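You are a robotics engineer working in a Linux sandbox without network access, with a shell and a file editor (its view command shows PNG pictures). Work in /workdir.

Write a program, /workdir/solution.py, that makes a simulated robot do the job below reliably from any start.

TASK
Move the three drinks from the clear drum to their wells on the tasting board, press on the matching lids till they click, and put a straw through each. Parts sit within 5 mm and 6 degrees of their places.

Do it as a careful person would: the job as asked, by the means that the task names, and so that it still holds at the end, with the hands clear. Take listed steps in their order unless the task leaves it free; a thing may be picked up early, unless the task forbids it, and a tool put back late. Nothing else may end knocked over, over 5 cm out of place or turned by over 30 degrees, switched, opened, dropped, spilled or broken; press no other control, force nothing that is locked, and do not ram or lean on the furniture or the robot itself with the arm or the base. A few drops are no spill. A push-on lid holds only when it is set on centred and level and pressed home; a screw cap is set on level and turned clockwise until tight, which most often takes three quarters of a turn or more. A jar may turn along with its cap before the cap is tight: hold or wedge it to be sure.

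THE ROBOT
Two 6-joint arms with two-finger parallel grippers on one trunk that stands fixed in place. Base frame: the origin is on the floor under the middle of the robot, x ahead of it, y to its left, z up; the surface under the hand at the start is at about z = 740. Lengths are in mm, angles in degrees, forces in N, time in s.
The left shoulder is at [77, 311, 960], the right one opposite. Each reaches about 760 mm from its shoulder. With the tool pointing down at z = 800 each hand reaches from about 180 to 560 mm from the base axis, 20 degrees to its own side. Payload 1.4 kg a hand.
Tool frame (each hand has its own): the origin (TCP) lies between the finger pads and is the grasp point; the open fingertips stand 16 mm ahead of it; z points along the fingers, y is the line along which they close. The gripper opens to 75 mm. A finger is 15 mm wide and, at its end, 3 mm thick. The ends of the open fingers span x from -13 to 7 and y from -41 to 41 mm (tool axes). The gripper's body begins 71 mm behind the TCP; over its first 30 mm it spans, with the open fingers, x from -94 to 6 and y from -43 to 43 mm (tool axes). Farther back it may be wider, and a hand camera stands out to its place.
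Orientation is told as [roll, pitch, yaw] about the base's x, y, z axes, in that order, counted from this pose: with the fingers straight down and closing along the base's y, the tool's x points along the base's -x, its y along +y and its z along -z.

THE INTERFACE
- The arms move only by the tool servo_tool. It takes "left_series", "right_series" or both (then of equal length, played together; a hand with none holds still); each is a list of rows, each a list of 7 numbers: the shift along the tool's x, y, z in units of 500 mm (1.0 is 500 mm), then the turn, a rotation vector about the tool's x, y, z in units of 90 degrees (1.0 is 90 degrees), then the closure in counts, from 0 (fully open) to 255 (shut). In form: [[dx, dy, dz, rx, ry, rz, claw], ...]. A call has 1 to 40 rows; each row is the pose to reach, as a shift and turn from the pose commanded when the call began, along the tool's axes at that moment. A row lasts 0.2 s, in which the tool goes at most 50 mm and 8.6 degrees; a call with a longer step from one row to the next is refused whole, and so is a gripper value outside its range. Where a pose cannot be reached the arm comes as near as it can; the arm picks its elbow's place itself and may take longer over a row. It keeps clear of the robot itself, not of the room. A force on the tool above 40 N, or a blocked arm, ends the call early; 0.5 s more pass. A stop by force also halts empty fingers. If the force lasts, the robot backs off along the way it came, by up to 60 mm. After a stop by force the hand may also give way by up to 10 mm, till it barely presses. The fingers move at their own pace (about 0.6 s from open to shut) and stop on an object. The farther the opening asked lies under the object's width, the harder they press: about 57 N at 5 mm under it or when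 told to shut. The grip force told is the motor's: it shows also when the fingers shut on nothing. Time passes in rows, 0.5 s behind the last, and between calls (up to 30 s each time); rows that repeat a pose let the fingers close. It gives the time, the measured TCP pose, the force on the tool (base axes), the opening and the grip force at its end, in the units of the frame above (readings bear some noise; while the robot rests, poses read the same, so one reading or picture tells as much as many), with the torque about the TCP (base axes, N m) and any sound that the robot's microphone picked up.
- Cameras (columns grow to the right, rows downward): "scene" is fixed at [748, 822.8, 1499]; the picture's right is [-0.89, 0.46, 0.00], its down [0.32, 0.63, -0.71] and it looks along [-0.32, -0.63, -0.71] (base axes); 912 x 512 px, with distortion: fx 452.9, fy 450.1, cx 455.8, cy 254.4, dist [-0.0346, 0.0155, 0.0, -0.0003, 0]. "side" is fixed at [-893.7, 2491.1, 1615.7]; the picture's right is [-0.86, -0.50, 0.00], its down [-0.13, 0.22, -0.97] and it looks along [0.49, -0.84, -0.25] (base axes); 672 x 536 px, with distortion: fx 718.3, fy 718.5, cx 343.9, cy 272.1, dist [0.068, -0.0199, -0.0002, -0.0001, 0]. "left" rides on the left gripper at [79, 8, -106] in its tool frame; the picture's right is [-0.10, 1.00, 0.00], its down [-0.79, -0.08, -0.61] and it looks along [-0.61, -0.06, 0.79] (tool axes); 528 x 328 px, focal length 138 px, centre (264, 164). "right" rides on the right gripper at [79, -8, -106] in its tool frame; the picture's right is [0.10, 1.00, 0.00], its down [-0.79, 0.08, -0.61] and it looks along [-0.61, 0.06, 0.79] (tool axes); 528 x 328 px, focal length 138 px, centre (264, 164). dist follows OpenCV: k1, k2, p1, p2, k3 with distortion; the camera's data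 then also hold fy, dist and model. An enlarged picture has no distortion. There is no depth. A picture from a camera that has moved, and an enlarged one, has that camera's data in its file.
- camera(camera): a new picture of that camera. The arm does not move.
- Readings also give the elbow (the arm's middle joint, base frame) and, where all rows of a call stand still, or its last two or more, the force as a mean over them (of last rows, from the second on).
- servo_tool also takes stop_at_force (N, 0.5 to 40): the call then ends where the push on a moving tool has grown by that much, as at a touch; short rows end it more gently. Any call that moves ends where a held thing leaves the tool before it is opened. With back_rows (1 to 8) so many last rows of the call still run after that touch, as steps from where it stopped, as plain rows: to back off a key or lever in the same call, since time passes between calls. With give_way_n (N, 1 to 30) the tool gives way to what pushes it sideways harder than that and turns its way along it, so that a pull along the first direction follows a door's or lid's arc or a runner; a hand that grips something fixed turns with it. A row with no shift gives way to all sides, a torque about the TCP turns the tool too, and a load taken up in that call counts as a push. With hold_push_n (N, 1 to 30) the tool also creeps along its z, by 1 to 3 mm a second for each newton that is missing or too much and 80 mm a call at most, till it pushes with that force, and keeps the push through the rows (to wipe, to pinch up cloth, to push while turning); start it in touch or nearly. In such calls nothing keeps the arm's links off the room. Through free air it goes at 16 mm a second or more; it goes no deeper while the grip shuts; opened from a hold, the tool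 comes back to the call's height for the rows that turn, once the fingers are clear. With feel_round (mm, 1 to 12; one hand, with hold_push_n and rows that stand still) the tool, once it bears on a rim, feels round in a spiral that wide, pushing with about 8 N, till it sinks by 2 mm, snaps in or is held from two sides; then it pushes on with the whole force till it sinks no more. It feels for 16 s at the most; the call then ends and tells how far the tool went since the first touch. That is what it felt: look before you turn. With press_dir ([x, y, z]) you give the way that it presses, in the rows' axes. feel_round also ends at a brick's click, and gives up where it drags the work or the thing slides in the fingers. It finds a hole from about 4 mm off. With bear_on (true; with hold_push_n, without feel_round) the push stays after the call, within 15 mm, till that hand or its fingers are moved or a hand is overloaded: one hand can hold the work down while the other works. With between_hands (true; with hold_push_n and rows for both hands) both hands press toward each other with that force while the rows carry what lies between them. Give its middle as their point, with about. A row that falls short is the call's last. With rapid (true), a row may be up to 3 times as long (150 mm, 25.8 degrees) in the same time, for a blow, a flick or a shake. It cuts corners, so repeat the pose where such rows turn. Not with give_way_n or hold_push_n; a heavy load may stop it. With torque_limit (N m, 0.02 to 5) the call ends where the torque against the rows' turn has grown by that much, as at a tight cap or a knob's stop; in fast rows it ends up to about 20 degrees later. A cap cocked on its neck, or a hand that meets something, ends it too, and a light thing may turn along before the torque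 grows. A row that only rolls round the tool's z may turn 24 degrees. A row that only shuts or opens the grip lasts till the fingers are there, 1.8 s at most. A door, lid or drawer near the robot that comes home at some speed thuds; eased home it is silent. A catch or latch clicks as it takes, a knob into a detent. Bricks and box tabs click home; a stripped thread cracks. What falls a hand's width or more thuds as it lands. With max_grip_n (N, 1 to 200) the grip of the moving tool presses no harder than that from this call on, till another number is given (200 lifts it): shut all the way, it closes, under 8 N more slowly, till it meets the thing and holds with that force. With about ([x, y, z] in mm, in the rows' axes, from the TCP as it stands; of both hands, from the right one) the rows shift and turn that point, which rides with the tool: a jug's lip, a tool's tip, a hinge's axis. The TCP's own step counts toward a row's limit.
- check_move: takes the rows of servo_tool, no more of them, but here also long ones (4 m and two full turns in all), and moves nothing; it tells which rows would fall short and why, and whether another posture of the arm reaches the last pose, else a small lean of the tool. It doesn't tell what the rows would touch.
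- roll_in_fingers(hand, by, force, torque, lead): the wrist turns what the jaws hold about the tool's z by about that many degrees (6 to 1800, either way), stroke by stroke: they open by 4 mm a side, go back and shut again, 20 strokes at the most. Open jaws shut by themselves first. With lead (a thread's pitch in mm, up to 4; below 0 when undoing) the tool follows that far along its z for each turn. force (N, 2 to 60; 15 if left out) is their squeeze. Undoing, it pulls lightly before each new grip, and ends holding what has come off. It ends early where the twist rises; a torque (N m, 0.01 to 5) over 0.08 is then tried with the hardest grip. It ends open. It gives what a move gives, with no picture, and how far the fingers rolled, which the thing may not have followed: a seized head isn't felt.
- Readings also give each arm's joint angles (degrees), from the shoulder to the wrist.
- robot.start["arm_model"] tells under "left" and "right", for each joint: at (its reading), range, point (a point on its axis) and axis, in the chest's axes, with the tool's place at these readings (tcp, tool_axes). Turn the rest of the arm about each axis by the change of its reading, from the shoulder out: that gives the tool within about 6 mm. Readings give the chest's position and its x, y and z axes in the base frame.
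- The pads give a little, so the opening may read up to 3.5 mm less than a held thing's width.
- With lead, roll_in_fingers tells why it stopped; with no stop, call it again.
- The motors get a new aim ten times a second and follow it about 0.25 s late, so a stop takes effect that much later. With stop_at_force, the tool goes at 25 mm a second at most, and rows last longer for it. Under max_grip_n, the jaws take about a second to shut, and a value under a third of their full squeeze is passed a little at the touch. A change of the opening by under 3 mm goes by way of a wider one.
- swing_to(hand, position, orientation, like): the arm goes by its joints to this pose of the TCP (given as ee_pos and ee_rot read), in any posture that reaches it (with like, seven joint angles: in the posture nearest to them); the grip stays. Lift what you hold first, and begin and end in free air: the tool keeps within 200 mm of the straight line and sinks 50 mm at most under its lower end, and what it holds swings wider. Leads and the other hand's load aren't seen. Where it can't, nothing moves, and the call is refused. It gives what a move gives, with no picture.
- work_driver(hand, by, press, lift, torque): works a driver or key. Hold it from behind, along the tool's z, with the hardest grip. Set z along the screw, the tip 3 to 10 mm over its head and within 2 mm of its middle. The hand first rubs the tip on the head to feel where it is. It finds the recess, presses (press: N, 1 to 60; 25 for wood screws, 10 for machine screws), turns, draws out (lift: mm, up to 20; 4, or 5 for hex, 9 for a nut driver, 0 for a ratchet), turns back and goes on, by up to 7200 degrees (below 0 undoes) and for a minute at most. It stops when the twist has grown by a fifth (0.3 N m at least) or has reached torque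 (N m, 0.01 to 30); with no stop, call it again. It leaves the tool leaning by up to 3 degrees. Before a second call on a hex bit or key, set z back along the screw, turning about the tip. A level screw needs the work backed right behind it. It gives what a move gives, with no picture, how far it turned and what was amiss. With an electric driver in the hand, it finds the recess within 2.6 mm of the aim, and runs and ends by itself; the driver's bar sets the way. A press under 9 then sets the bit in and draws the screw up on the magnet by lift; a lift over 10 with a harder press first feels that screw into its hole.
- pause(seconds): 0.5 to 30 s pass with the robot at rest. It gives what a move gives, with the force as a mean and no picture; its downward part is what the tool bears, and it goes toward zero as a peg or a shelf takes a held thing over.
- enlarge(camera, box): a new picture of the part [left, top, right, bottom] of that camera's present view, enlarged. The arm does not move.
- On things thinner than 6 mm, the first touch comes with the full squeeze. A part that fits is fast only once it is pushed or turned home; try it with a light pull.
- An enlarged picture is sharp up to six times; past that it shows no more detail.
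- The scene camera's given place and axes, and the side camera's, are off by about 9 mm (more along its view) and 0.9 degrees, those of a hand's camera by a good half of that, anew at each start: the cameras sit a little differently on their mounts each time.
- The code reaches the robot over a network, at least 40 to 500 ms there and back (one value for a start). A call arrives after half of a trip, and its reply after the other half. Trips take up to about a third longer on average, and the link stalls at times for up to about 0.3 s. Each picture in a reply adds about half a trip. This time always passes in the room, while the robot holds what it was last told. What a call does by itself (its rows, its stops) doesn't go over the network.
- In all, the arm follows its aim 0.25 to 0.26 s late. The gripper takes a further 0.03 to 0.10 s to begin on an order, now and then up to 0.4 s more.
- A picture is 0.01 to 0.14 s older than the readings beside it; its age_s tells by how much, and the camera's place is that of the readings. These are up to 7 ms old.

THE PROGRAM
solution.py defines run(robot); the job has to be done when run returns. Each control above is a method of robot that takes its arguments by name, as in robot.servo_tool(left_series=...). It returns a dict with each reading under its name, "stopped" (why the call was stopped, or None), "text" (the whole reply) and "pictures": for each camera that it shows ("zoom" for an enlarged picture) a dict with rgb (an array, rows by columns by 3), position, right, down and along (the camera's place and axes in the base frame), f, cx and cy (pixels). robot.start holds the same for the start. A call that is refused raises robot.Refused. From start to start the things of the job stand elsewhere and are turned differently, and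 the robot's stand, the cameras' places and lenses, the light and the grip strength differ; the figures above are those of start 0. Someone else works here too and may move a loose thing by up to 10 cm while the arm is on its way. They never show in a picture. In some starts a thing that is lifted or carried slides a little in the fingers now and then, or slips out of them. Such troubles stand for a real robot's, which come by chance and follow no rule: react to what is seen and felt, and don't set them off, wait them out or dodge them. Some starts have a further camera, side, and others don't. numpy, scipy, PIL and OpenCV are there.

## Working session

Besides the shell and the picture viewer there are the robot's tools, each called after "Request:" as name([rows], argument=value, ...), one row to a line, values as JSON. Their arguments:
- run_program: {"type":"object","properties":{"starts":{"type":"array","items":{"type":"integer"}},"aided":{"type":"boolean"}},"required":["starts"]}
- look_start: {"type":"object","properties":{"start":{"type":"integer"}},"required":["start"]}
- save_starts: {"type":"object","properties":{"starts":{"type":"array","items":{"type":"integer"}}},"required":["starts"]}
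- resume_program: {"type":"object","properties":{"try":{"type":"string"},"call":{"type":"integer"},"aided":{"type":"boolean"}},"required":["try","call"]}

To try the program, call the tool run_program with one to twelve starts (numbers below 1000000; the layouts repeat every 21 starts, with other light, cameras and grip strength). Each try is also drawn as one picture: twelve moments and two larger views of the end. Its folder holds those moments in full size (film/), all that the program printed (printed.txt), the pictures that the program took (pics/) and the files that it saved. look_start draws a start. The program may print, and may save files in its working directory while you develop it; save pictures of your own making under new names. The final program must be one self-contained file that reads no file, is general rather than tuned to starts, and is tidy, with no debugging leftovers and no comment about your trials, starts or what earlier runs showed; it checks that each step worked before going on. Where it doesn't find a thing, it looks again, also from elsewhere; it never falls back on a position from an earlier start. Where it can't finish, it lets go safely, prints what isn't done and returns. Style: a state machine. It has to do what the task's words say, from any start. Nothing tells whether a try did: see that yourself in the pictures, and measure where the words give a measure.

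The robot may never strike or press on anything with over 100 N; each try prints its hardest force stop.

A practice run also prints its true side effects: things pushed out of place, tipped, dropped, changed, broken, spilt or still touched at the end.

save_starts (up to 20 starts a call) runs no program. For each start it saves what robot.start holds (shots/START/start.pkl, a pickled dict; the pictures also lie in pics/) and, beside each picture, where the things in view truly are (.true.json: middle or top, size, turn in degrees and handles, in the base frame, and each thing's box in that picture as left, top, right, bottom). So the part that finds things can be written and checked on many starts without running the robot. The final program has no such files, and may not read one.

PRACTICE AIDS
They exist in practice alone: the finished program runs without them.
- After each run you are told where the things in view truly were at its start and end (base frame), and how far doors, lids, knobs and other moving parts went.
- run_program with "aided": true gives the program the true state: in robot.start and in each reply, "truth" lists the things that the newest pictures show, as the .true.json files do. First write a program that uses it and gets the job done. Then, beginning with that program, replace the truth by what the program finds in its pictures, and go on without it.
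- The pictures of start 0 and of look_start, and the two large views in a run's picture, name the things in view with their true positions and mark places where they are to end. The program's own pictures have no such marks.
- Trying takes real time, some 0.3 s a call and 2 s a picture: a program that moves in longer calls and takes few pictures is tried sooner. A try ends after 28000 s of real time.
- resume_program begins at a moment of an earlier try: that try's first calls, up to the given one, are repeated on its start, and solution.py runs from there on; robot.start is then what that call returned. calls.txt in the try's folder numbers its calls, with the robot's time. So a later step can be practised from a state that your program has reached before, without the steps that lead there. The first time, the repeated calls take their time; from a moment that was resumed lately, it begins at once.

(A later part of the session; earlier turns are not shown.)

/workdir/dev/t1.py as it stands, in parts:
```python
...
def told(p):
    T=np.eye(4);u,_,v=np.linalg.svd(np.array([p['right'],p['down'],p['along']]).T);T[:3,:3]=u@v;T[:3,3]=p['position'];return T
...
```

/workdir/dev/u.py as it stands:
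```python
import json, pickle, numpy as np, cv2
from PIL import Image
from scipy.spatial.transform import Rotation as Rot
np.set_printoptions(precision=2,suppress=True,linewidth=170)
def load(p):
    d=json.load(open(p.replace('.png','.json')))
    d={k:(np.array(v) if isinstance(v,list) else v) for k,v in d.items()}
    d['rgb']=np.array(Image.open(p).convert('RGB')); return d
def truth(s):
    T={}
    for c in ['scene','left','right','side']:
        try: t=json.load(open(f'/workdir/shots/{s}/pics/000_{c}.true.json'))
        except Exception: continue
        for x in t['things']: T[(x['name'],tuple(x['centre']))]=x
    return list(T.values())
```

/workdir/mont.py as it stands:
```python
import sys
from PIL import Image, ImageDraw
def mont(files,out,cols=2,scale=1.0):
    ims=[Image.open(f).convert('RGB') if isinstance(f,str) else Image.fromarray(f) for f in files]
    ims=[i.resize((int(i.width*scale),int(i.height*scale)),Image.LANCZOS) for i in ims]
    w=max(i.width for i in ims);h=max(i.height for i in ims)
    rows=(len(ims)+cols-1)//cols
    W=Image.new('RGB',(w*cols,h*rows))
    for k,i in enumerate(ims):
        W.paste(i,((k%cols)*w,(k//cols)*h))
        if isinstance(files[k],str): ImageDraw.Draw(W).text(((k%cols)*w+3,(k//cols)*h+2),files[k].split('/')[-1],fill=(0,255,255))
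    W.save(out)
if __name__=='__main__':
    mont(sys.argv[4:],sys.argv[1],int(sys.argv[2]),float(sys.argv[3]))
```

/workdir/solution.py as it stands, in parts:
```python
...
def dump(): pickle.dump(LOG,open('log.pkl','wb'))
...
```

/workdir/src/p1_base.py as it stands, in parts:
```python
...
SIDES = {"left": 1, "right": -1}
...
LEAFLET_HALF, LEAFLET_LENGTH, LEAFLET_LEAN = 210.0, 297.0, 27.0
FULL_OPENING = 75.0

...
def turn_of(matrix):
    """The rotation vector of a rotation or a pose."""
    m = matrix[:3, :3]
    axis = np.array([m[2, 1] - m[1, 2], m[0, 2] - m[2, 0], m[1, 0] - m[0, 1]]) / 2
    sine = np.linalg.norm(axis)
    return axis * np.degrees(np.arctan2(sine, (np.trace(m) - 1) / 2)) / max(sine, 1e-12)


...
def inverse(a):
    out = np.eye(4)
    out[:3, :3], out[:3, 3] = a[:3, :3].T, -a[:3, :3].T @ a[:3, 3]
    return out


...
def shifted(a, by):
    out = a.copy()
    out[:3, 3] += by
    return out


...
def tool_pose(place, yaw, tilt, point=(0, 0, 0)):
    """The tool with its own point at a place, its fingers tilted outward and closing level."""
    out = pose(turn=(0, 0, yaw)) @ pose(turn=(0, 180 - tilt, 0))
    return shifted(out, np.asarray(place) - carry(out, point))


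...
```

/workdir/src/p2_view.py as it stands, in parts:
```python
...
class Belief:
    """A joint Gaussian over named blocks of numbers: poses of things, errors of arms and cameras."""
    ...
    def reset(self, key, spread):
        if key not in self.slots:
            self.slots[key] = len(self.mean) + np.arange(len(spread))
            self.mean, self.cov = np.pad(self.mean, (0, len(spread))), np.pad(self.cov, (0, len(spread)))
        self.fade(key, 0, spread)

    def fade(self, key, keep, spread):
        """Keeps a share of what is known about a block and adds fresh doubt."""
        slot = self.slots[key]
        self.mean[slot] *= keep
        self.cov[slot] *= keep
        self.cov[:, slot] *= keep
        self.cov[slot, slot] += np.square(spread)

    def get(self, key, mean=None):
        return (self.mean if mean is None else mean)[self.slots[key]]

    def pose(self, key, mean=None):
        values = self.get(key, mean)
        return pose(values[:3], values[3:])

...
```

View /workdir/start0/pics/000_scene.png

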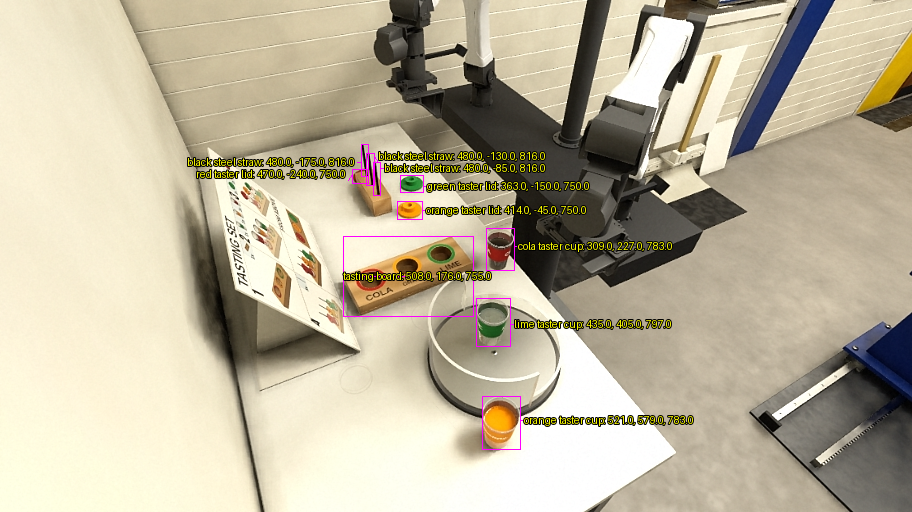

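```bash
cd /workdir && cat dev/a9.py dev/t2.py; python3 - <<'E'
import sys;sys.path.insert(0,'dev')
from u import *
for s in range(21):
    T=truth(s)
    def f(k): return ' '.join(f"{t['name'][:2]}({t['centre'][0]:.0f},{t['centre'][1]:.0f}{',D' if k=='cup' and t['centre'][2]>790 else ''}{','+str(round(t['yaw'])) if k in('board','leaflet') else ''})" for t in sorted(T,key=lambda t:t['name']) if t['name'].endswith(k))
    st=[t for t in T if 'straw' in t['name']]
    print(s,f('cup'),'|',f('board'),'|',f('lid'),'|',np.mean([t['centre'][:2] for t in st],0).round(),'|',f('leaflet'))
print({t['name'] for s in range(21) for t in truth(s)})
E
```

```text
from ef import *
def Tm(p,R): T=np.eye(4);T[:3,:3]=R;T[:3,3]=p;return T
rr=lambda v:cv2.Rodrigues(np.radians(v))[0]
import kin; kin.rot=rr
P6=lambda x:Tm(x[:3],rr(x[3:]))
for run in('008_start11','008_start30','008_start39'):
  D0=pickle.load(open(f'cal_{run}.pkl','rb'));st=pickle.load(open(f'../runs/{run}/start.pkl','rb'))
  for arm in('left','right'):
    K=Kin(st,arm);D=[d for d in D0 if d['arm']==arm and d['sd'][:3].max()<.9]
    for d in D:
        d['qq']=q=K.ik(d['p'],d['R'],d['q'][JI]);d['dq']=K.ik(d['cp'],d['cR'],q)-q
        p,R,J=K.fk(q);d['M']=np.linalg.inv(Tm(p,R))@d['T0'];P=K.P;A=J[3:].T
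        ms=[(1.5,(P[1]+P[2])/2,1),(1.,(P[2]+P[3])/2,2),(.45,(P[3]+P[4])/2,3),(.4,P[5],4),(.7,p+R@[-45,0,-90],5)]
        d['g']=np.array([sum(m*9.81*np.cross(c-P[j],[0,0,-1])@A[j]/1000 for m,c,k in ms if k>=j) for j in range(6)])
        d['W']=np.linalg.inv(np.linalg.cholesky(d['cov']+np.diag([.5]*3+[.1]*3)**2))
        d['s']=np.clip(d['dq']/[.3,1.6,1,1,.9,.9],-1,1)
    def err(x,d):
        q=d['qq']+x[:6]+x[6:12]*d['g']+x[12:18]*d['s']+x[27:33]*np.tanh(d['g']/.1)
        p,R,_=K.fk(q);T=Tm(p+x[24:27],R)@d['M']@P6(x[18:24]);E=np.linalg.inv(T)@d['T'];return np.r_[E[:3,3],np.degrees(cv2.Rodrigues(E[:3,:3])[0].ravel())]

    f=lambda x:np.array([err(x,d) for d in D]);E0=f(np.zeros(33));JJ=np.stack([(f(np.eye(33)[k]*.1)-E0)/.1 for k in range(33)],-1);W=np.array([d['W'] for d in D])
    o=[]
    for nm,(a,b,c) in dict(off=(0,0,0),sag=(1,0,0),fr=(1,1,0),all=(1,1,1)).items():
        sg=np.r_[[2]*6,[1*a+1e-4]*6,[.5*b+1e-4]*6,[4]*3,[2]*3,[2]*3,[.5*c+1e-4]*6]
        A=(W@JJ*sg);b=(W@E0[...,None])[...,0];w=np.ones(len(D))
        for it in range(10):
            A2=(A*w[:,None,None]).reshape(-1,33);x=-np.linalg.solve(A2.T@A2+np.eye(33),A2.T@(b*w[:,None]).ravel());w=1/np.sqrt(1+((b+A@x)**2).sum(1)/15)
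        x=x*sg;E=E0+JJ@x;o.append(np.median(abs(E),0)*1.48)
    print(run,arm,len(D),*o);print('    off',x[:6],'sag',x[7:11],'fric',x[12:18],'gb',x[28:32],'cam',x[18:24],x[24:27])
import pickle,sys,time
exec(open('../src/p1_base.py').read()+open('../src/p2_view.py').read())
from PIL import Image
from scipy.optimize import least_squares
np.set_printoptions(precision=2,suppress=True,linewidth=170)
class Cam: pass
def mount(sg):
    T=np.eye(4);u,_,v=np.linalg.svd(np.array([[-.0973*sg,.9953,0],[-.7875,-.077*sg,-.6114],[-.6086,-.0595*sg,.7913]]).T);T[:3,:3]=u@v;T[:3,3]=[79,7.85*sg,-106.65];return T
def tip(sh,w,s):
    t0,t1,t2,g0,g1,g2=sh
    P=[(6.5,14,g0,t0),(5.9,15.4,g0,t0),(4.5,16,g0,t0),(-5,16,g0,t0),(-6.5,15,g0,t0),(6.5,-8,g1,t1),(-26,-8,g2,t2)]
    return np.array([[x,s*(w/2+y),z] for x,z,a,b in P for y in(a,b)])
D=[]
for k,name in enumerate(('008_start11','008_start30','008_start39')):
    L=pickle.load(open(f'../runs/{name}/log.pkl','rb'));st=pickle.load(open(f'../runs/{name}/start.pkl','rb'))
    for e in L:
        if e['k']=='pic' and e['tag']=='fingers' and e['w']>10:
            c=Cam();c.white=white_of(st['pictures'][e['arm']]['rgb']);D.append((2*k+(e['arm']=='right'),SIDES[e['arm']],e['w'],View(c,e['pic']),e['pic']['rgb']))
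print([d[2] for d in D[:10]])
x=np.r_[2.3,5.7,5.7,0,0,0,np.zeros(36)]
def prep(x,first):
    M=[]
    for c,sg,w,V,_ in D:
        T=inverse(mount(sg)@pose(x[6+6*c:9+6*c],x[9+6*c:12+6*c]))
        for s in(1,-1):
            t=Thing('f','f');t.parts=[(tip(x[:6],w,s),'grey')];o=Outline(V,t,T);o.keep((o.points[:,2]>-6.5)&V.shows(o.spots()))
            S=level_offsets(10 if first else 0,.7);sh=S[o.scores(S,.8).argmax()];E,ok=o.edges(sh,4 if first else 2.5);M.append((c,sg,w,V,s,E[ok],o.normals[ok]))
    return M
def res(x,M):
    out=[]
    for c,sg,w,V,s,E,n in M:
        T=inverse(mount(sg)@pose(x[6+6*c:9+6*c],x[9+6*c:12+6*c]));uv=V.project(carry(T,tip(x[:6],w,s)))
        out.append(((E*n).sum(1)-(n@uv.T).max(1))/.4)
    return np.r_[np.concatenate(out),3*x[6:]/np.tile([3,3,3,.3,.3,.3],6),x[2]-5.7]
for it in range(5):
    M=prep(x,it<2);r=least_squares(res,x,args=(M,),loss='soft_l1');x=r.x;print(x[:6],np.median(abs(r.fun))*.4)
print(x[6:].reshape(6,6))
ims=[]
for i in(2,4,17,22):
    c,sg,w,V,rgb=D[i];T=inverse(mount(sg)@pose(x[6+6*c:9+6*c],x[9+6*c:12+6*c]));im=cv2.resize(rgb,None,fx=3,fy=3,interpolation=cv2.INTER_CUBIC)
    for s in(1,-1):
        uv=V.project(carry(T,tip(x[:6],w,s)));cv2.polylines(im,[cv2.convexHull((uv*3).astype(np.int32))],True,(255,0,0),1)
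        u,v=(uv[0]*3).astype(int);ims.append(cv2.getRectSubPix(im,(200,450),(float(u),float(v+190))))
Image.fromarray(np.hstack(ims)).save('../pics/a.png')
0 co(309,227) li(435,405,D) or(521,579) | ta(508,176,-178) | gr(363,-150) or(414,-45) re(470,-240) | [ 480. -130.] | 
1 co(514,494,D) li(395,537,D) or(318,388) | ta(462,239,-164) | gr(376,-106) or(399,10) re(673,-58) | [480. -80.] | 
2 co(475,428,D) li(345,414) or(394,291) | ta(542,135,104) | gr(530,-258) or(388,57) re(419,-86) | [ 530. -130.] | 
3 co(761,95,D) li(491,-47) or(537,37) | ta(576,-283,42) | gr(229,-493) or(382,-285) re(274,-379) | [ 354. -396.] | 
4 co(428,497,D) li(623,238) or(538,431,D) | ta(456,164,-109) | gr(435,-116) or(381,-231) re(474,-214) | [ 530. -130.] | 
5 co(297,461) li(485,406,D) or(387,485,D) | ta(445,139,162) | gr(327,-222) or(355,-19) re(465,-364) | [ 480. -130.] | 
6 co(537,374,D) li(349,275) or(407,373,D) | ta(500,50,-156) | gr(429,-250) or(410,-141) re(595,-248) | [ 530. -180.] | 
7 co(386,410,D) li(317,231) or(416,542) | ta(419,39,-84) | gr(528,-170) or(272,41) re(326,-310) | [ 430. -180.] | ta(632,120,-95)
8 co(335,347) li(573,319) or(473,545,D) | ta(460,142,-16) | gr(366,-118) or(367,-6) re(473,-325) | [480. -80.] | 
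9 co(413,301,D) li(312,314) or(571,298) | ta(442,128,152) | gr(537,-45) or(568,-228) re(408,-342) | [ 480. -180.] | 
10 co(211,248) li(337,449,D) or(477,292) | ta(370,31,179) | gr(451,-178) or(279,-130) re(297,-368) | [ 380. -180.] | ta(664,139,-88)
11 co(411,368,D) li(371,232) or(517,580) | ta(437,60,172) | gr(595,-115) or(525,-268) re(361,-241) | [ 480. -130.] | 
12 co(329,334) li(440,390,D) or(501,485,D) | ta(435,165,-169) | gr(585,33) or(332,-86) re(347,24) | [ 480. -130.] | 
13 co(369,225) li(356,448) or(471,469,D) | ta(560,191,-12) | gr(454,24) or(450,-296) re(565,-16) | [ 530. -180.] | 
14 co(367,295) li(558,302) or(526,450,D) | ta(472,183,0) | gr(427,68) or(546,24) re(562,-120) | [ 480. -130.] | 
15 co(241,212) li(301,402,D) or(384,348,D) | ta(354,67,90) | gr(356,-312) or(470,-147) re(242,-44) | [ 380. -180.] | ta(571,139,-101)
16 co(358,254,D) li(255,316,D) or(425,372,D) | ta(313,112,-168) | gr(245,-110) or(391,-31) re(283,-345) | [ 380. -230.] | ta(611,56,-96)
17 co(557,4) li(701,38,D) or(744,-44,D) | ta(550,-225,-131) | gr(226,-389) or(452,-94) re(444,-448) | [ 354. -396.] | ta(727,-392,-133)
18 co(358,220) li(574,273) or(455,391,D) | ta(523,62,-118) | gr(373,-146) or(310,-26) re(566,-229) | [ 480. -180.] | 
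19 co(459,430,D) li(352,396,D) or(341,250) | ta(527,88,85) | gr(432,-318) or(342,58) re(376,-153) | [ 480. -180.] | 
20 co(297,285) li(380,466,D) or(521,569) | ta(476,152,178) | gr(370,-13) or(542,-87) re(398,-215) | [ 480. -130.] | 
{'lime taster cup', 'orange taster lid', 'cola taster cup', 'orange taster cup', 'black steel straw', 'tasting leaflet', 'red taster lid', 'tasting board', 'green taster lid'}
```

```bash
cd /workdir && python3 mont.py pics/a.png 2 1.5 shots/0/pics/000_left.png shots/0/pics/000_right.png shots/3/pics/000_left.png shots/3/pics/000_right.png; python3 - <<'E'
import pickle
s=pickle.load(open('shots/0/start.pkl','rb'))
for k,v in s.items():
    if k=='pictures':
        for c,p in v.items(): print(c,{a:(b if a!='rgb' else b.shape) for a,b in p.items()})
    elif k!='text': print(k,v)
E
```

```text
stopped None
t 0.0
left_ee_pos [269.4, 456.3, 960.2]
left_ee_rot [-0.5, 0.3, 0.6]
left_wrist_force [0.0, 0.3, 0.6]
left_moment [0.0, -0.01, 0.01]
left_grip_width 74.9
left_finger_force 0.0
left_joint angles [-31.9, 6.3, 0.0, 102.4, 71.8, 89.7, -31.3]
left_elbow [101.9, 326.0, 1221.9]
right_ee_pos [297.5, -148.7, 963.0]
right_ee_rot [1.4, 0.1, 0.4]
right_wrist_force [-0.7, 0.0, -0.4]
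right_moment [0.02, -0.01, 0.05]
right_grip_width 74.9
right_finger_force 0.0
right_joint angles [27.6, 10.0, 0.0, 97.6, 71.9, 88.7, 27.2]
right_elbow [117.9, -268.8, 1220.2]
chest position [-0.1, -0.2, 960.0]
chest axes [[1.0, -0.0004, 0.0], [0.0004, 1.0, 0.0], [0.0, 0.0, 1.0]]
scene {'position': array([ 748. ,  822.8, 1499. ]), 'right': array([-0.8895,  0.4569,  0.    ]), 'down': array([ 0.3235,  0.6298, -0.7062]), 'along': array([-0.3227, -0.6282, -0.708 ]), 'f': 452.9, 'cx': 455.8, 'cy': 254.4, 'fy': 450.1, 'dist': array([-0.0346,  0.0155,  0.    , -0.0003,  0.    ]), 'model': 'radial', 'age_s': 0.043, 'rgb': (512, 912, 3)}
right {'position': array([ 218.7, -160.1, 1069.9]), 'right': array([-0.1053,  0.9941,  0.0244]), 'down': array([0.7868, 0.0682, 0.6134]), 'along': array([ 0.6082,  0.0838, -0.7894]), 'f': 138.4, 'cx': 264.0, 'cy': 164.0, 'age_s': 0.036, 'rgb': (328, 528, 3)}
left {'position': array([ 190.8,  463.6, 1067.7]), 'right': array([ 0.0865,  0.9962, -0.0097]), 'down': array([ 0.7905, -0.0627,  0.6093]), 'along': array([ 0.6064, -0.0603, -0.7929]), 'f': 138.4, 'cx': 264.0, 'cy': 164.0, 'age_s': 0.031, 'rgb': (328, 528, 3)}
side {'position': array([-893.7, 2491.1, 1615.7]), 'right': array([-0.8639, -0.5037,  0.    ]), 'down': array([-0.1279,  0.2194, -0.9672]), 'along': array([ 0.4872, -0.8355, -0.2539]), 'f': 718.3, 'cx': 343.9, 'cy': 272.1, 'fy': 718.5, 'dist': array([ 0.068 , -0.0199, -0.0002, -0.0001,  0.    ]), 'model': 'radial', 'age_s': 0.043, 'rgb': (536, 672, 3)}
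arm_model {'left': {'at': [-31.93, 6.35, 0.0, 102.42, 71.81, 89.71, -31.32], 'range': [[-148.0, 173.0], [-88.0, 118.0], [0.0, 0.0], [2.0, 175.0], [-88.0, 88.0], [2.0, 178.0], [-118.0, 118.0]], 'point': [[60.0, 300.0, -40.9], [77.0, 310.6, 0.0], [77.0, 310.6, 0.0], [101.8, 326.0, 262.4], [315.0, 458.9, 240.4], [347.9, 479.4, 166.0], [314.2, 458.2, 131.1]], 'axis': [[0.0, 0.0, -1.0], [-0.5289, 0.8487, 0.0], [0.0, 0.0, 0.0], [-0.5289, 0.8487, 0.0], [-0.5289, 0.8487, 0.0], [0.8487, 0.5289, -0.0101], [0.0059, 0.0096, 0.9999]], 'slides': [False, False, False, False, False, False, False], 'tcp': [269.4, 456.4, 0.3], 'tool_axes': [[-0.9999, -0.0107, 0.006], [-0.0108, 0.9999, -0.0095], [-0.0059, -0.0096, -0.9999]]}, 'right': {'at': [27.63, 10.03, 0.0, 97.55, 71.9, 88.71, 27.19], 'range': [[-148.0, 173.0], [-88.0, 118.0], [0.0, 0.0], [2.0, 175.0], [-88.0, 88.0], [2.0, 178.0], [-118.0, 118.0]], 'point': [[60.0, -300.0, -40.9], [77.7, -290.7, 0.0], [77.7, -290.7, 0.0], [118.4, -269.4, 260.0], [341.4, -152.7, 243.2], [377.0, -134.1, 169.5], [341.9, -151.5, 133.9]], 'axis': [[0.0, 0.0, 1.0], [-0.4638, 0.886, 0.0], [0.0, 0.0, 0.0], [-0.4638, 0.886, 0.0], [-0.4638, 0.886, 0.0], [-0.8859, -0.4638, -0.0091], [-0.0024, 0.0242, -0.9997]], 'slides': [False, False, False, False, False, False, False], 'tcp': [297.6, -148.7, 3.0], 'tool_axes': [[-1.0, -0.0078, 0.0022], [-0.0077, 0.9997, 0.0242], [-0.0024, 0.0242, -0.9997]]}}
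```

View /workdir/pics/a.png

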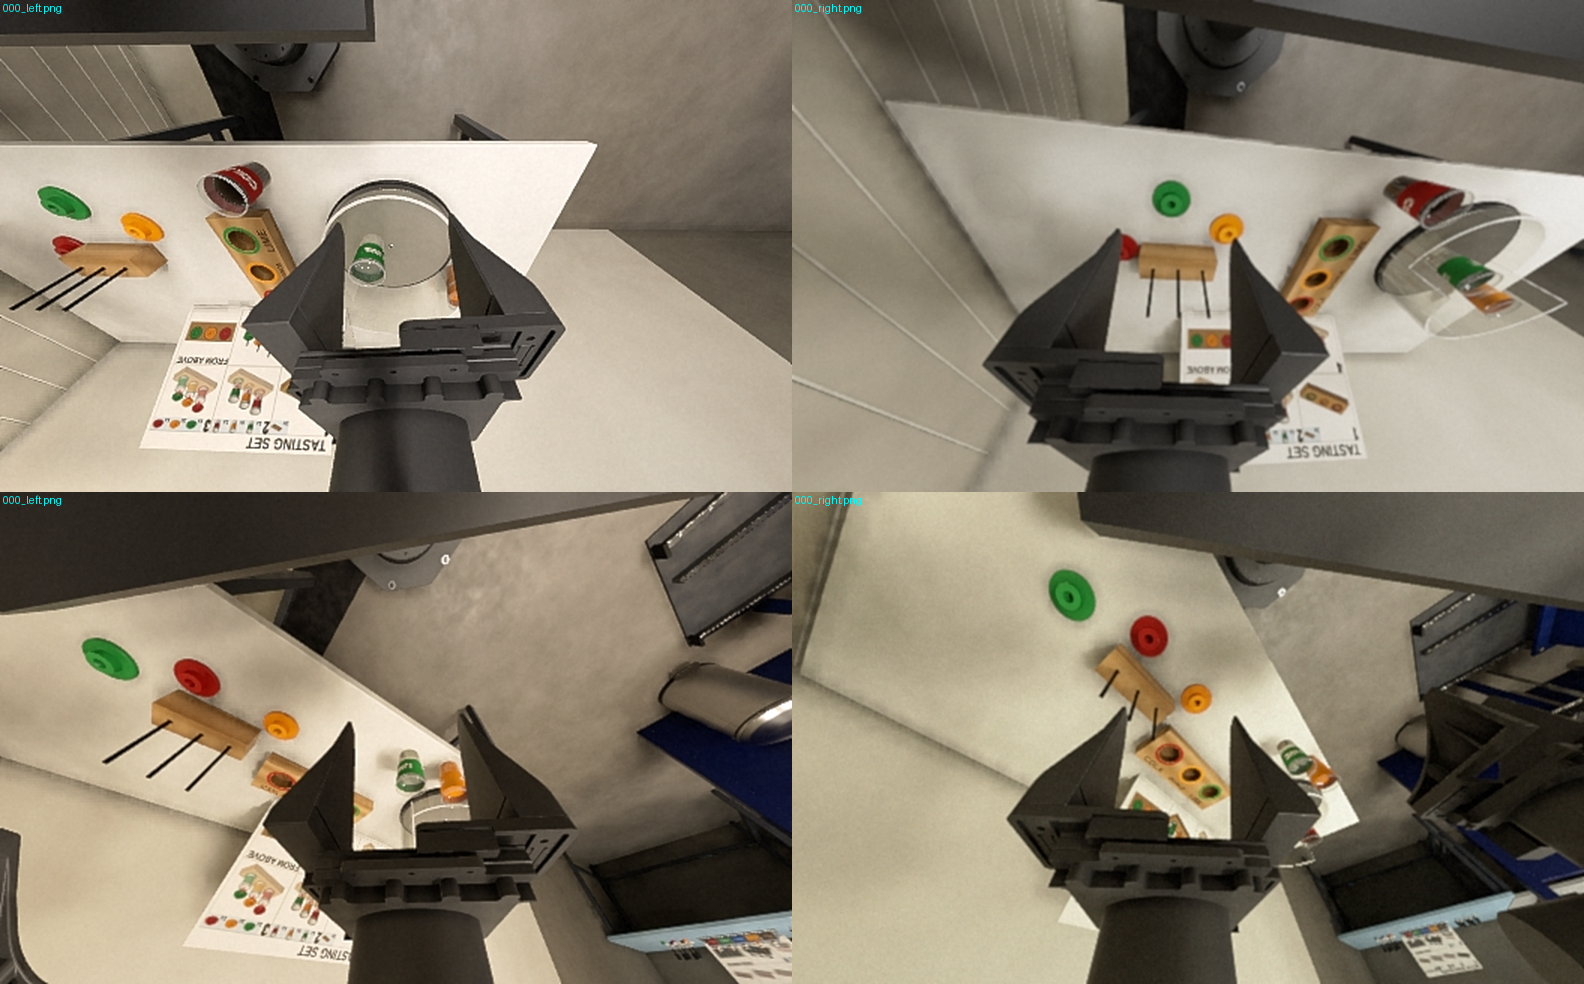

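```bash
cd /workdir && cat > src/p3_arm.py <<'E'


# ---------------------------------------------------------------- arms

LINKS = np.array([(60, 300, 960), (20, 0, 0), (0, 0, 264), (-60, 0, 245), (0, 0, 74), (0, 0, 0), (44, 0, 166.3)])
AXES = np.eye(3)[[2, 1, 1, 1, 0, 2]]
LIMITS = np.array([(-140, -80, 28, -86, -80, -112), (140, 112, 168, 86, 80, 112)], float)
STIFFNESS = np.radians([80e3, 80e3, 80e3, 10e3, 10e3, 10e3])
# How far each joint's aim leads it when it moves down or up against its friction.
SLACK = np.array([(-0.3, -1.6, -1.4, -0.8, -0.95, -0.8), (0.3, 1.6, 0.8, 1.3, 0.95, 0.8)])
# How far a joint truly lies from its reading: for each N m of weight, and when its slack is taken up.
SAG, PLAY = np.array([0, 0.07, 0.2, 0.2, 0, 0]), -np.array([0.16, 0.12, 0.05, 0.04, 0.14, 0.08])
MASSES = (0, 1.5, 1.0, 0.45, 0.4, 0.7)


class Trouble(Exception):
    """A step did not go as planned."""


def link_poses(side, joints):
    """The frames of the six joints and, last, of the tool."""
    out = [np.eye(4)]
    for link, turn in zip(LINKS * (1, side, 1), [*(AXES * np.asarray(joints)[:, None]), (0, 0, 0)]):
        out.append(out[-1] @ pose(link, turn))
    return np.array(out[1:])


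def joints_for(side, tools):
    """The joint angles for tool poses; a pose out of reach gives an elbow angle beyond its limit."""
    wrist = tools[..., :3, 3] - tools[..., :3, :3] @ LINKS[6] - LINKS[0] * (1, side, 1)
    yaw = np.arctan2(wrist[..., 1], wrist[..., 0])
    cos, sin = np.cos(yaw)[..., None], np.sin(yaw)[..., None]
    out, across = cos * tools[..., 0, :] + sin * tools[..., 1, :], cos * tools[..., 1, :] - sin * tools[..., 0, :]
    pitch = np.arctan2(out[..., 2], tools[..., 2, 2]) % (2 * np.pi)
    offset, upper, fore, hand = np.linalg.norm(LINKS[1:5], axis=1)
    x = np.hypot(wrist[..., 0], wrist[..., 1]) - offset - hand * np.sin(pitch)
    z = wrist[..., 2] - hand * np.cos(pitch)
    bend = np.arccos(np.clip((x * x + z * z - upper ** 2 - fore ** 2) / (2 * upper * fore), -1, 1))
    shoulder = np.arctan2(x, z) - np.arctan2(fore * np.sin(bend), upper + fore * np.cos(bend))
    elbow = bend - np.arctan2(LINKS[3, 0], LINKS[3, 2])
    return np.degrees(np.stack([yaw, shoulder, elbow, pitch - shoulder - elbow,
                                -np.arcsin(np.clip(across[..., 2], -1, 1)),
                                np.arctan2(across[..., 0], across[..., 1])], axis=-1))


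def joint_room(joints):
    return np.minimum(joints - LIMITS[0], LIMITS[1] - joints).min(-1)


def levers(links, point):
    """How a point that rides on the arm moves for each radian of each joint."""
    return np.cross(np.einsum("kij,kj->ki", links[:6, :3, :3], AXES), point - links[:6, :3, 3])


class Arm:
    """Drives one soft arm and keeps the estimate of where its tool truly is."""

    def __init__(self, robot, name, belief):
        self.robot, self.name, self.side, self.belief = robot, name, SIDES[name], belief
        spreads = {"base": [6, 6, 5, 0.3, 0.3, 0.3], "zero": [1.4] * 6, "sag": [0, 0.05, 0.1, 0.2, 0.2, 0],
                   "play": [0.06] * 6, "wander": WANDER}
        self.keys = [(name, part) for part in spreads]
        for part, spread in spreads.items():
            belief.reset((name, part), spread)
        self.joints = np.zeros(6)
        self.read(robot.start)
        self.aim, self.slack = self.joints.copy(), SLACK.copy()
        self.claw = 0.0
        self.held = None
        self.clicked = False

    def read(self, reply):
        roll, pitch, yaw = reply[self.name + "_ee_rot"]
        self.told = pose(reply[self.name + "_ee_pos"], (0, 0, yaw))
        for turn in ((0, pitch, 0), (roll, 0, 0), (0, 180, 0)):
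            self.told = self.told @ pose(turn=turn)
        joints = joints_for(self.side, self.told)
        keep = np.exp(-0.01 - np.linalg.norm(joints - self.joints) / 25)
        self.belief.fade((self.name, "wander"), keep, WANDER * np.sqrt(1 - keep ** 2))
        self.joints, self.links = joints, link_poses(self.side, joints)
        middles = (self.links[:-1, :3, 3] + self.links[1:, :3, 3]) / 2
        self.load = -0.00981 * sum(mass * levers(self.links, middles[k])[:, 2] * (np.arange(6) <= k)
                                   for k, mass in enumerate(MASSES))
        self.opening = reply[self.name + "_grip_width"]
        self.reply = reply

    def stance(self):
        """A function that gives, from the belief's mean, the true pose of the tool as it stands now."""
        joints, load = self.joints, self.load
        strain = np.clip(2 * (self.aim - joints - SLACK.mean(0)) / (SLACK[1] - SLACK[0]), -1, 1)

        def tool(mean=None):
            zero, sag, play = (self.belief.get(key, mean) for key in self.keys[1:4])
            true = link_poses(self.side, joints + zero + (SAG + sag) * load + (PLAY + play) * strain)[-1]
            return self.belief.pose(self.keys[0], mean) @ true @ self.belief.pose(self.keys[4], mean)
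        return tool

    def tool(self):
        return self.stance()()

    def solve(self, tools):
        """The readings at which the tool truly stands at these poses."""
        back = inverse(self.belief.pose(self.keys[0]))
        return joints_for(self.side, back @ tools) - joints_for(self.side, back @ self.tool()) + self.joints

    def send(self, aims, rest=2, **options):
        """Plays joint aims as rows, halving the steps that are too long for a row."""
        rows = [(self.aim, link_poses(self.side, self.aim)[-1])]
        waiting = [*aims, *[aims[-1]] * rest]
        while waiting:
            tool = link_poses(self.side, waiting[0])[-1]
            step = inverse(rows[-1][1]) @ tool
            if np.linalg.norm(step[:3, 3]) > 49 or np.linalg.norm(turn_of(step)) > 8.4:
                waiting.insert(0, (waiting[0] + rows[-1][0]) / 2)
            else:
                rows.append((waiting.pop(0), tool))
        for first in range(0, len(rows) - 1, 40):
            batch = rows[first + 1:first + 41]
            steps = [inverse(rows[first][1]) @ tool for _, tool in batch]
            series = [np.r_[step[:3, 3] / 500, turn_of(step) / 90, self.claw].tolist() for step in steps]
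            self.read(self.robot.servo_tool(**{self.name + "_series": series}, **options))
            self.aim = batch[-1][0]
            self.clicked |= "click" in self.reply["text"]
            if self.reply["stopped"]:
                raise Trouble(f"the {self.name} arm stopped: {self.reply['stopped']}")

    def follow(self, path, rest=2):
        """Takes the joints along a path of readings, leading each by its slack, and learns the slack."""
        aims, lead, last, way = [], self.aim - self.joints, self.joints, np.zeros(6)
        for joints in path:
            moving = abs(joints - last) > 0.06
            way = np.where(moving, np.sign(joints - last), way)
            lead = np.where(moving, np.where(way > 0, self.slack[1], self.slack[0]), lead)
            if not aims:
                aims.append(last + lead)
            last = np.where(moving, joints, last)
            aims.append(last + lead)
        self.send(aims, rest)
        for row, sign in enumerate((-1, 1)):
            self.slack[row, way == sign] = np.clip(self.aim - self.joints, SLACK[row] - 1.2, SLACK[row] + 1.2)[way == sign]
E
sed -i 's/^FULL_OPENING = 75.0/FULL_OPENING = 75.0\nWANDER = np.array([0.8, 0.8, 0.8, 0.2, 0.2, 0.2])/' src/p1_base.py
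cat > dev/x1.py <<'E'

import pickle
def run(robot):
    B=Belief();L=[];rng=np.random.default_rng(1)
    arms=[Arm(robot,n,B) for n in SIDES]
    def go(a,T,tag,pace=4,rest=2):
        q=joints_for(a.side,T);n=int(np.ceil(abs(q-a.joints).max()/pace));q0=a.joints;aim0=a.aim
        a.follow([q0+(q-q0)*k/n for k in range(1,n+1)],rest)
        L.append(dict(arm=a.name,tag=tag,q0=q0,aim0=aim0,want=q,q=a.joints,aim=a.aim,e=a.told[:3,3]-T[:3,3],r={k:v for k,v in a.reply.items() if k!='pictures'}))
    park=lambda a:go(a,tool_pose((260,420*a.side,1050),0,20),'park')
    for a in arms: park(a)
    for a in arms:
        for r,az,t in((350,-20,5),(450,-35,20),(520,-30,35),(400,-40,30)):
            az*=a.side;p=np.array([60+r*np.cos(np.radians(az)),300*a.side+r*np.sin(np.radians(az)),990.])
            T=tool_pose(p,az+rng.uniform(-25,25),t);go(a,T,'far')
            for dz in(30,15,8,4,3,3,2,2,0,0,0):
                T=shifted(T,[0,0,-dz]);go(a,T,f'd{dz}',pace=2)
            for k in range(3):
                T=shifted(T,[*rng.uniform(-3,3,2),0])
                for i in range(3):go(a,T,f's{i}')
            go(a,shifted(T,[0,0,60]),'up')
        park(a)
        r=robot.swing_to(hand=a.name,position=[260,400*a.side,1040],orientation=[0,-20,0]);a.read(r)
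        a.aim=joints_for(a.side,tool_pose((260,400*a.side,1040),0,20));print((a.aim-a.joints).round(2))
        L.append(dict(arm=a.name,tag='swing',q=a.joints,aim=a.aim,r={k:v for k,v in robot.pause(seconds=1).items() if k!='pictures'}))
        park(a);print((a.aim-a.joints).round(2))
    pickle.dump(L,open('log.pkl','wb'))
E
cat src/p1_base.py src/p2_view.py src/p3_arm.py dev/x1.py > solution.py
python3 - <<'E'
import pickle
exec(open('solution.py').read())
for s in (0,3,7,12):
    st=pickle.load(open(f'shots/{s}/start.pkl','rb'))
    class R: start=st
    for n in SIDES:
        a=Arm(R,n,Belief());print(a.joints.round(2),st[n+'_joint angles'],abs(a.links[-1]-a.told).max().round(6),a.load.round(2))
E
```

```text
[ 31.89   6.28 102.52  71.72   0.27  31.29] [-31.9, 6.3, 0.0, 102.4, 71.8, 89.7, -31.3] 0.0 [-0.    5.84  4.91 -0.14  0.08  0.  ]
[27.63  9.97 97.62 71.86 -1.29 27.24] [27.6, 10.0, 0.0, 97.6, 71.9, 88.7, 27.2] 0.0 [-0.    6.42  4.94 -0.12  0.08 -0.  ]
[-53.33  34.44  62.48  81.84   1.34 -52.35] [53.3, 34.5, 0.0, 62.4, 81.9, 88.7, 52.4] 0.0 [-0.    9.81  4.98 -0.06 -0.13  0.  ]
[-10.14  -0.53  96.5   83.54  -1.12 -11.24] [-10.1, -0.5, 0.0, 96.4, 83.6, 88.8, -11.3] 0.0 [-0.    4.81  4.89 -0.14 -0.02 -0.  ]
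[-33.78  20.25  84.4   74.54  -0.41 -33.07] [33.7, 20.2, 0.0, 84.4, 74.5, 90.4, 33.1] 0.0 [-0.    7.93  4.97 -0.1  -0.08  0.  ]
[ 10.13   5.37 102.99  71.07  -0.92   9.83] [10.2, 5.4, 0.0, 102.9, 71.1, 89.1, 9.8] 0.0 [-0.    5.72  4.92 -0.13  0.03 -0.  ]
[ 30.45   6.38 102.67  72.71  -0.54  29.64] [-30.5, 6.4, 0.0, 102.7, 72.8, 90.5, -29.6] 0.0 [-0.    5.82  4.87 -0.18  0.08  0.  ]
[28.69 11.84 89.1  78.48 -1.06 28.3 ] [28.8, 11.8, 0.0, 89.1, 78.5, 89.0, 28.4] 0.0 [-0.    6.7   4.95 -0.12  0.08 -0.  ]
```

Request:
run_program(starts=[2,13,4])

```text
start 2: the program ran to its end; ended at 333 s after 186 calls; force stops 0; side effects: none; picture: runs/010_start2/film.png
truly, at the start (base frame, mm): tasting board middle [542.0, 135.0, 755.0], turned 104.0 degrees; cola taster cup middle [475.0, 428.0, 797.0], turned 50.0 degrees; black steel straw middle [530.0, -85.0, 816.0], turned -90.0 degrees; orange taster cup middle [394.0, 291.0, 783.0], turned -65.0 degrees; black steel straw middle [530.0, -130.0, 816.0], turned -90.0 degrees; lime taster cup middle [345.0, 414.0, 783.0], turned 47.0 degrees; black steel straw middle [530.0, -175.0, 816.0], turned -90.0 degrees; red taster lid middle [419.0, -86.0, 750.0], turned -109.0 degrees; orange taster lid middle [388.0, 57.0, 750.0], turned 138.0 degrees; green taster lid middle [530.0, -258.0, 750.0], turned 140.0 degrees
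truly, at the end (base frame, mm): tasting board middle [542.0, 135.0, 755.0], turned 104.0 degrees; cola taster cup middle [475.0, 428.0, 797.0], turned 50.0 degrees; black steel straw middle [530.0, -85.0, 816.0], turned -90.0 degrees; orange taster cup middle [394.0, 291.0, 783.0], turned -65.0 degrees; black steel straw middle [530.0, -130.0, 816.0], turned -90.0 degrees; lime taster cup middle [345.0, 414.0, 783.0], turned 47.0 degrees; black steel straw middle [530.0, -175.0, 816.0], turned -90.0 degrees; red taster lid middle [419.0, -86.0, 750.0], turned -109.0 degrees; orange taster lid middle [388.0, 57.0, 750.0], turned 138.0 degrees; green taster lid middle [530.0, -258.0, 750.0], turned 140.0 degrees
[-0.53 -0.91  1.08 -1.73 -0.97 -1.32]
[ 0.44  0.64 -1.13  1.01  0.89  0.68]
[ 0.72 -0.79  0.93 -1.54  0.87  1.66]
[-0.53  0.33 -0.71  0.73 -0.89 -0.82]

start 13: the program ran to its end; ended at 302 s after 186 calls; force stops 0; side effects: none; picture: runs/010_start13/film.png
truly, at the start (base frame, mm): tasting board middle [560.0, 191.0, 755.0], turned -12.0 degrees; cola taster cup middle [369.0, 225.0, 783.0], turned 88.0 degrees; black steel straw middle [530.0, -135.0, 816.0], turned -90.0 degrees; orange taster cup middle [471.0, 469.0, 797.0], turned -90.0 degrees; black steel straw middle [530.0, -180.0, 816.0], turned -90.0 degrees; lime taster cup middle [356.0, 448.0, 783.0], turned -158.0 degrees; black steel straw middle [530.0, -225.0, 816.0], turned -90.0 degrees; red taster lid middle [565.0, -16.0, 750.0], turned -98.0 degrees; orange taster lid middle [450.0, -296.0, 750.0], turned -62.0 degrees; green taster lid middle [454.0, 24.0, 750.0], turned -111.0 degrees
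truly, at the end (base frame, mm): tasting board middle [560.0, 191.0, 755.0], turned -12.0 degrees; cola taster cup middle [369.0, 225.0, 783.0], turned 88.0 degrees; black steel straw middle [530.0, -135.0, 816.0], turned -90.0 degrees; orange taster cup middle [471.0, 469.0, 797.0], turned -90.0 degrees; black steel straw middle [530.0, -180.0, 816.0], turned -90.0 degrees; lime taster cup middle [356.0, 448.0, 783.0], turned -158.0 degrees; black steel straw middle [530.0, -225.0, 816.0], turned -90.0 degrees; red taster lid middle [565.0, -16.0, 750.0], turned -98.0 degrees; orange taster lid middle [450.0, -296.0, 750.0], turned -62.0 degrees; green taster lid middle [454.0, 24.0, 750.0], turned -111.0 degrees
[-0.22 -0.89  0.99 -1.83 -1.07 -1.53]
[ 0.23  0.68 -1.2   1.22  0.83  0.65]
[ 0.44 -1.17  1.08 -1.94  1.    1.22]
[-0.81  0.9  -1.44  1.33 -1.24 -0.94]

start 4: the program ran to its end; ended at 330 s after 186 calls; force stops 0; side effects: none; picture: runs/010_start4/film.png
truly, at the start (base frame, mm): tasting board middle [456.0, 164.0, 755.0], turned -109.0 degrees; cola taster cup middle [428.0, 497.0, 797.0], turned 122.0 degrees; black steel straw middle [530.0, -85.0, 816.0], turned -90.0 degrees; orange taster cup middle [538.0, 431.0, 797.0], turned 57.0 degrees; black steel straw middle [530.0, -130.0, 816.0], turned -90.0 degrees; lime taster cup middle [623.0, 238.0, 783.0], turned -94.0 degrees; black steel straw middle [530.0, -175.0, 816.0], turned -90.0 degrees; red taster lid middle [474.0, -214.0, 750.0], turned -92.0 degrees; orange taster lid middle [381.0, -231.0, 750.0], turned 38.0 degrees; green taster lid middle [435.0, -116.0, 750.0], turned -88.0 degrees
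truly, at the end (base frame, mm): tasting board middle [456.0, 164.0, 755.0], turned -109.0 degrees; cola taster cup middle [428.0, 497.0, 797.0], turned 122.0 degrees; black steel straw middle [530.0, -85.0, 816.0], turned -90.0 degrees; orange taster cup middle [538.0, 431.0, 797.0], turned 57.0 degrees; black steel straw middle [530.0, -130.0, 816.0], turned -90.0 degrees; lime taster cup middle [623.0, 238.0, 783.0], turned -94.0 degrees; black steel straw middle [530.0, -175.0, 816.0], turned -90.0 degrees; red taster lid middle [474.0, -214.0, 750.0], turned -92.0 degrees; orange taster lid middle [381.0, -231.0, 750.0], turned 38.0 degrees; green taster lid middle [435.0, -116.0, 750.0], turned -88.0 degrees
[-0.18 -1.06  1.15 -1.99 -0.97 -0.95]
[ 0.52  0.45 -1.01  1.11  1.07  0.59]
[ 0.66 -1.41  1.1  -1.72  0.55  1.52]
[-0.62  0.64 -1.04  0.84 -1.21 -0.62]
```

```bash
cd /workdir && python3 - <<'E'
import pickle,glob
exec(open('solution.py').read())
np.set_printoptions(precision=2,suppress=True,linewidth=170)
A=[]
for f in glob.glob('runs/010_*/log.pkl'): A+=pickle.load(open(f,'rb'))
for tag in('far','d30','d15','d8','d4','d3','d2','d0','s0','s1','s2','up'):
    D=[d for d in A if d['tag']==tag];e=np.array([d['e'] for d in D]);h=np.hypot(e[:,0],e[:,1])
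    print(tag,len(D),'h',np.percentile(h,[50,90,100]),'z',np.percentile(abs(e[:,2]),[50,90,100]),np.sqrt(np.mean([(d['q']-d['want'])**2 for d in D],0)))
for d in A[24:46]: print(d['tag'].ljust(4),d['want']-d['q0'],d['q']-d['want'],d['aim']-d['q'])
# aim from forces
E=[]
for d in A:
    n=d['arm'];r=d['r'];Lk=link_poses(SIDES[n],d['q']);F=np.array(r.get(n+'_mean force',r[n+'_wrist_force']));M=np.array(r[n+'_moment'])*1000
    ax=np.einsum("kij,kj->ki", Lk[:6, :3, :3], AXES)
    est=-(levers(Lk,Lk[-1][:3,3])@F+ax@M)/STIFFNESS
    if d['tag']=='swing':print('swing',est-(d['aim']-d['q']))
    E.append(est-(d['aim']-d['q']))
print(np.mean(E,0),np.std(E,0));print(A[5]['r']['text'])
E
```

```text
far 24 h [2.03 6.66 7.88] z [1.4  4.02 6.6 ] [0.29 0.44 0.4  0.46 0.54 0.23]
d30 24 h [1.91 2.81 3.86] z [2.5  4.57 6.2 ] [0.14 0.53 0.42 0.4  0.2  0.16]
d15 24 h [0.8  1.45 2.37] z [0.85 2.54 4.  ] [0.08 0.24 0.36 0.31 0.14 0.14]
d8 24 h [0.85 1.51 2.17] z [1.15 2.87 3.8 ] [0.12 0.16 0.38 0.31 0.09 0.1 ]
d4 24 h [0.72 1.48 2.19] z [0.6  2.11 3.8 ] [0.08 0.1  0.34 0.32 0.15 0.07]
d3 48 h [1.   1.77 2.1 ] z [1.05 2.8  6.2 ] [0.11 0.14 0.34 0.32 0.12 0.1 ]
d2 48 h [0.88 1.75 3.31] z [0.85 2.9  3.5 ] [0.08 0.15 0.3  0.25 0.12 0.1 ]
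d0 72 h [0.8  2.63 6.16] z [1.05 2.68 6.4 ] [0.08 0.16 0.34 0.22 0.08 0.1 ]
s0 72 h [1.49 2.49 3.34] z [1.2  2.89 5.6 ] [0.12 0.23 0.42 0.21 0.11 0.14]
s1 72 h [0.85 1.9  3.23] z [0.95 2.69 6.  ] [0.08 0.19 0.34 0.21 0.09 0.13]
s2 72 h [0.89 2.16 4.03] z [0.8  2.59 6.1 ] [0.08 0.16 0.29 0.21 0.09 0.1 ]
up 24 h [1.27 2.   3.35] z [1.35 6.05 7.1 ] [0.12 0.3  0.43 0.37 0.11 0.14]
far  [-15.12   8.35 -13.47  -9.82   1.46   5.03] [-0.11 -0.11  0.38  0.21 -0.35 -0.03] [-0.02  1.43 -1.1  -1.41  0.78  0.8 ]
d30  [ 0.11 -0.95  8.15 -7.68  0.35  0.03] [-0.09  0.13 -0.08  0.04 -0.18  0.07] [ 0.16 -1.92  1.03 -1.44  0.96  0.7 ]
d15  [ 0.09 -0.25  3.68 -3.51  0.18 -0.07] [-0.09  0.22 -0.47  0.34 -0.15 -0.12] [ 0.25 -2.14  1.5  -1.78  1.11 -0.79]
d8   [ 0.09 -0.19  2.24 -2.14  0.15  0.12] [-0.07 -0.1   0.46 -0.36 -0.07  0.08] [ 0.32 -2.03  1.05 -1.43  1.18  0.71]
d4   [ 0.07  0.14  0.4  -0.53  0.07 -0.08] [ 0.1   0.16 -0.02 -0.01  0.38 -0.03] [ 0.22  1.26  1.07 -1.41  0.8  -0.76]
d3   [-0.1  -0.13  0.64 -0.65 -0.38  0.03] [ 0.07 -0.08 -0.35  0.34  0.05 -0.17] [-0.09 -1.95  1.42 -1.75 -0.8  -0.62]
d3   [-0.07  0.13  0.96 -1.   -0.05  0.17] [-0.03  0.02  0.78 -0.69  0.    0.04] [-0.06  1.25  0.64 -1.06 -0.76  0.68]
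d2   [ 0.03  0.02 -0.38  0.26 -0.   -0.04] [-0.03  0.1  -0.38 -0.11  0.04  0.02] [-0.06  1.13 -0.72  0.83 -0.79  0.7 ]
d2   [ 0.03 -0.06  0.78 -0.32 -0.04 -0.02] [-0.18  0.15 -0.32  0.27 -0.02 -0.02] [ 0.09  1.04  0.96 -1.33 -0.74  0.73]
d0   [ 0.18 -0.15  0.32 -0.27  0.02  0.02] [ 0.02 -0.08 -0.04  0.02 -0.   -0.02] [ 0.2  -1.87  1.   -1.35 -0.75  0.74]
d0   [-0.02  0.08  0.04 -0.02  0.    0.02] [ 0.06  0.03  0.44 -0.47 -0.09  0.01] [ 0.17  1.22  0.52 -0.85 -0.66  0.7 ]
d0   [-0.06 -0.03 -0.44  0.47  0.09 -0.01] [ 0.11  0.13  0.23 -0.24  0.25  0.17] [ 0.11  1.12 -0.95  1.07  0.55  0.55]
s0   [-0.4   0.32 -0.93  0.49 -0.35 -0.43] [ 0.12  0.02 -0.03  0.11  0.08 -0.02] [-0.18  1.2  -0.92  0.96 -0.88 -0.74]
s1   [-0.12 -0.02  0.03 -0.11 -0.08  0.02] [ 0.07  0.08 -0.12  0.05  0.07 -0.07] [-0.25  1.14 -0.83 -1.39 -0.96 -0.69]
s2   [-0.07 -0.08  0.12 -0.05 -0.07  0.07] [ 0.05 -0.17  0.04 -0.07  0.02  0.  ] [-0.3  -1.7   0.96 -1.27 -0.98  0.68]
s0   [ 0.09  0.44 -0.47  0.23  0.03  0.13] [ 0.08 -0.13  0.27 -0.06 -0.23 -0.06] [ 0.13  1.33 -1.2   1.02 -0.78  0.73]
s1   [-0.08  0.13 -0.27  0.06  0.23  0.06] [-0.09  0.04 -0.07  0.03  0.09 -0.03] [-0.21  1.28 -1.13  0.99  0.46  0.7 ]
s2   [ 0.09 -0.04  0.07 -0.03 -0.09  0.03] [ 0.04  0.08  0.06  0.15 -0.19  0.1 ] [ 0.09  1.25  0.9   0.87 -0.79  0.57]
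s0   [ 0.07 -0.52  0.63 -0.39  0.23  0.  ] [-0.03  0.24 -0.07 -0.16  0.07 -0.07] [ 0.12 -1.94  0.97 -1.24  0.39  0.64]
s1   [ 0.03 -0.24  0.07  0.16 -0.07  0.07] [ 0.05 -0.03 -0.   -0.08 -0.12 -0.08] [ 0.03 -1.91  0.97  1.07 -0.67  0.82]
s2   [-0.05  0.03  0.    0.08  0.12  0.08] [-0.   -0.09  0.16 -0.07  0.02  0.05] [ 0.09 -1.85  0.81  1.13  0.37  0.76]
up   [  0.     0.73 -14.84  14.1   -0.02  -0.05] [ 0.   -0.32  0.25 -0.33  0.02  0.23] [ 0.09  1.61 -1.38  1.46  0.37  0.59]
swing [0.02 1.2  0.15 6.69 1.76 0.42]
swing [-0.15  1.44  0.05  6.85 -2.44 -0.06]
swing [-0.    1.34  0.05  7.67  1.57 -0.1 ]
swing [-0.38  1.71  0.13  7.44 -2.07 -0.23]
swing [0.27 1.24 0.1  7.06 2.34 0.14]
swing [-0.37  1.09  0.21  6.75 -2.57 -0.33]
[-0.01  0.24  0.08  1.58 -0.09  0.  ] [0.19 1.74 0.67 8.66 0.81 0.51]
t: 15.4
left_ee_pos: [389.6, 180.4, 937.3]
left_ee_rot: [0.0, -5.3, -19.4]
left_wrist_force: [6.5, -2.2, 1.8]
left_mean force: [7.26, -2.34, 1.68]
left_moment: [-0.03, 0.09, -0.05]
left_grip_width: 75.0
left_finger_force: 0.0
left_joint angles: [19.9, 22.5, 0.0, 86.6, 65.6, 90.0, 0.5]
left_elbow: [174.0, 259.3, 1203.9]
right_ee_pos: [257.9, -418.1, 1052.6]
right_ee_rot: [-0.8, -20.3, 0.7]
right_wrist_force: [2.9, -0.1, 1.7]
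right_mean force: [3.61, -0.42, 2.17]
right_moment: [-0.11, -0.05, -0.07]
right_grip_width: 75.0
right_finger_force: 0.1
right_joint angles: [-32.6, -14.6, 0.0, 100.1, 76.9, 79.7, -31.6]
right_elbow: [21.1, -275.2, 1214.8]
left joints allow a turn about the tool's z of: [120.0, -120.0]
chest position: [0.2, 0.2, 960.1]
chest axes: [[1.0, 0.0, 0.0], [0.0, 1.0, 0.0], [0.0, 0.0, 1.0]]
```

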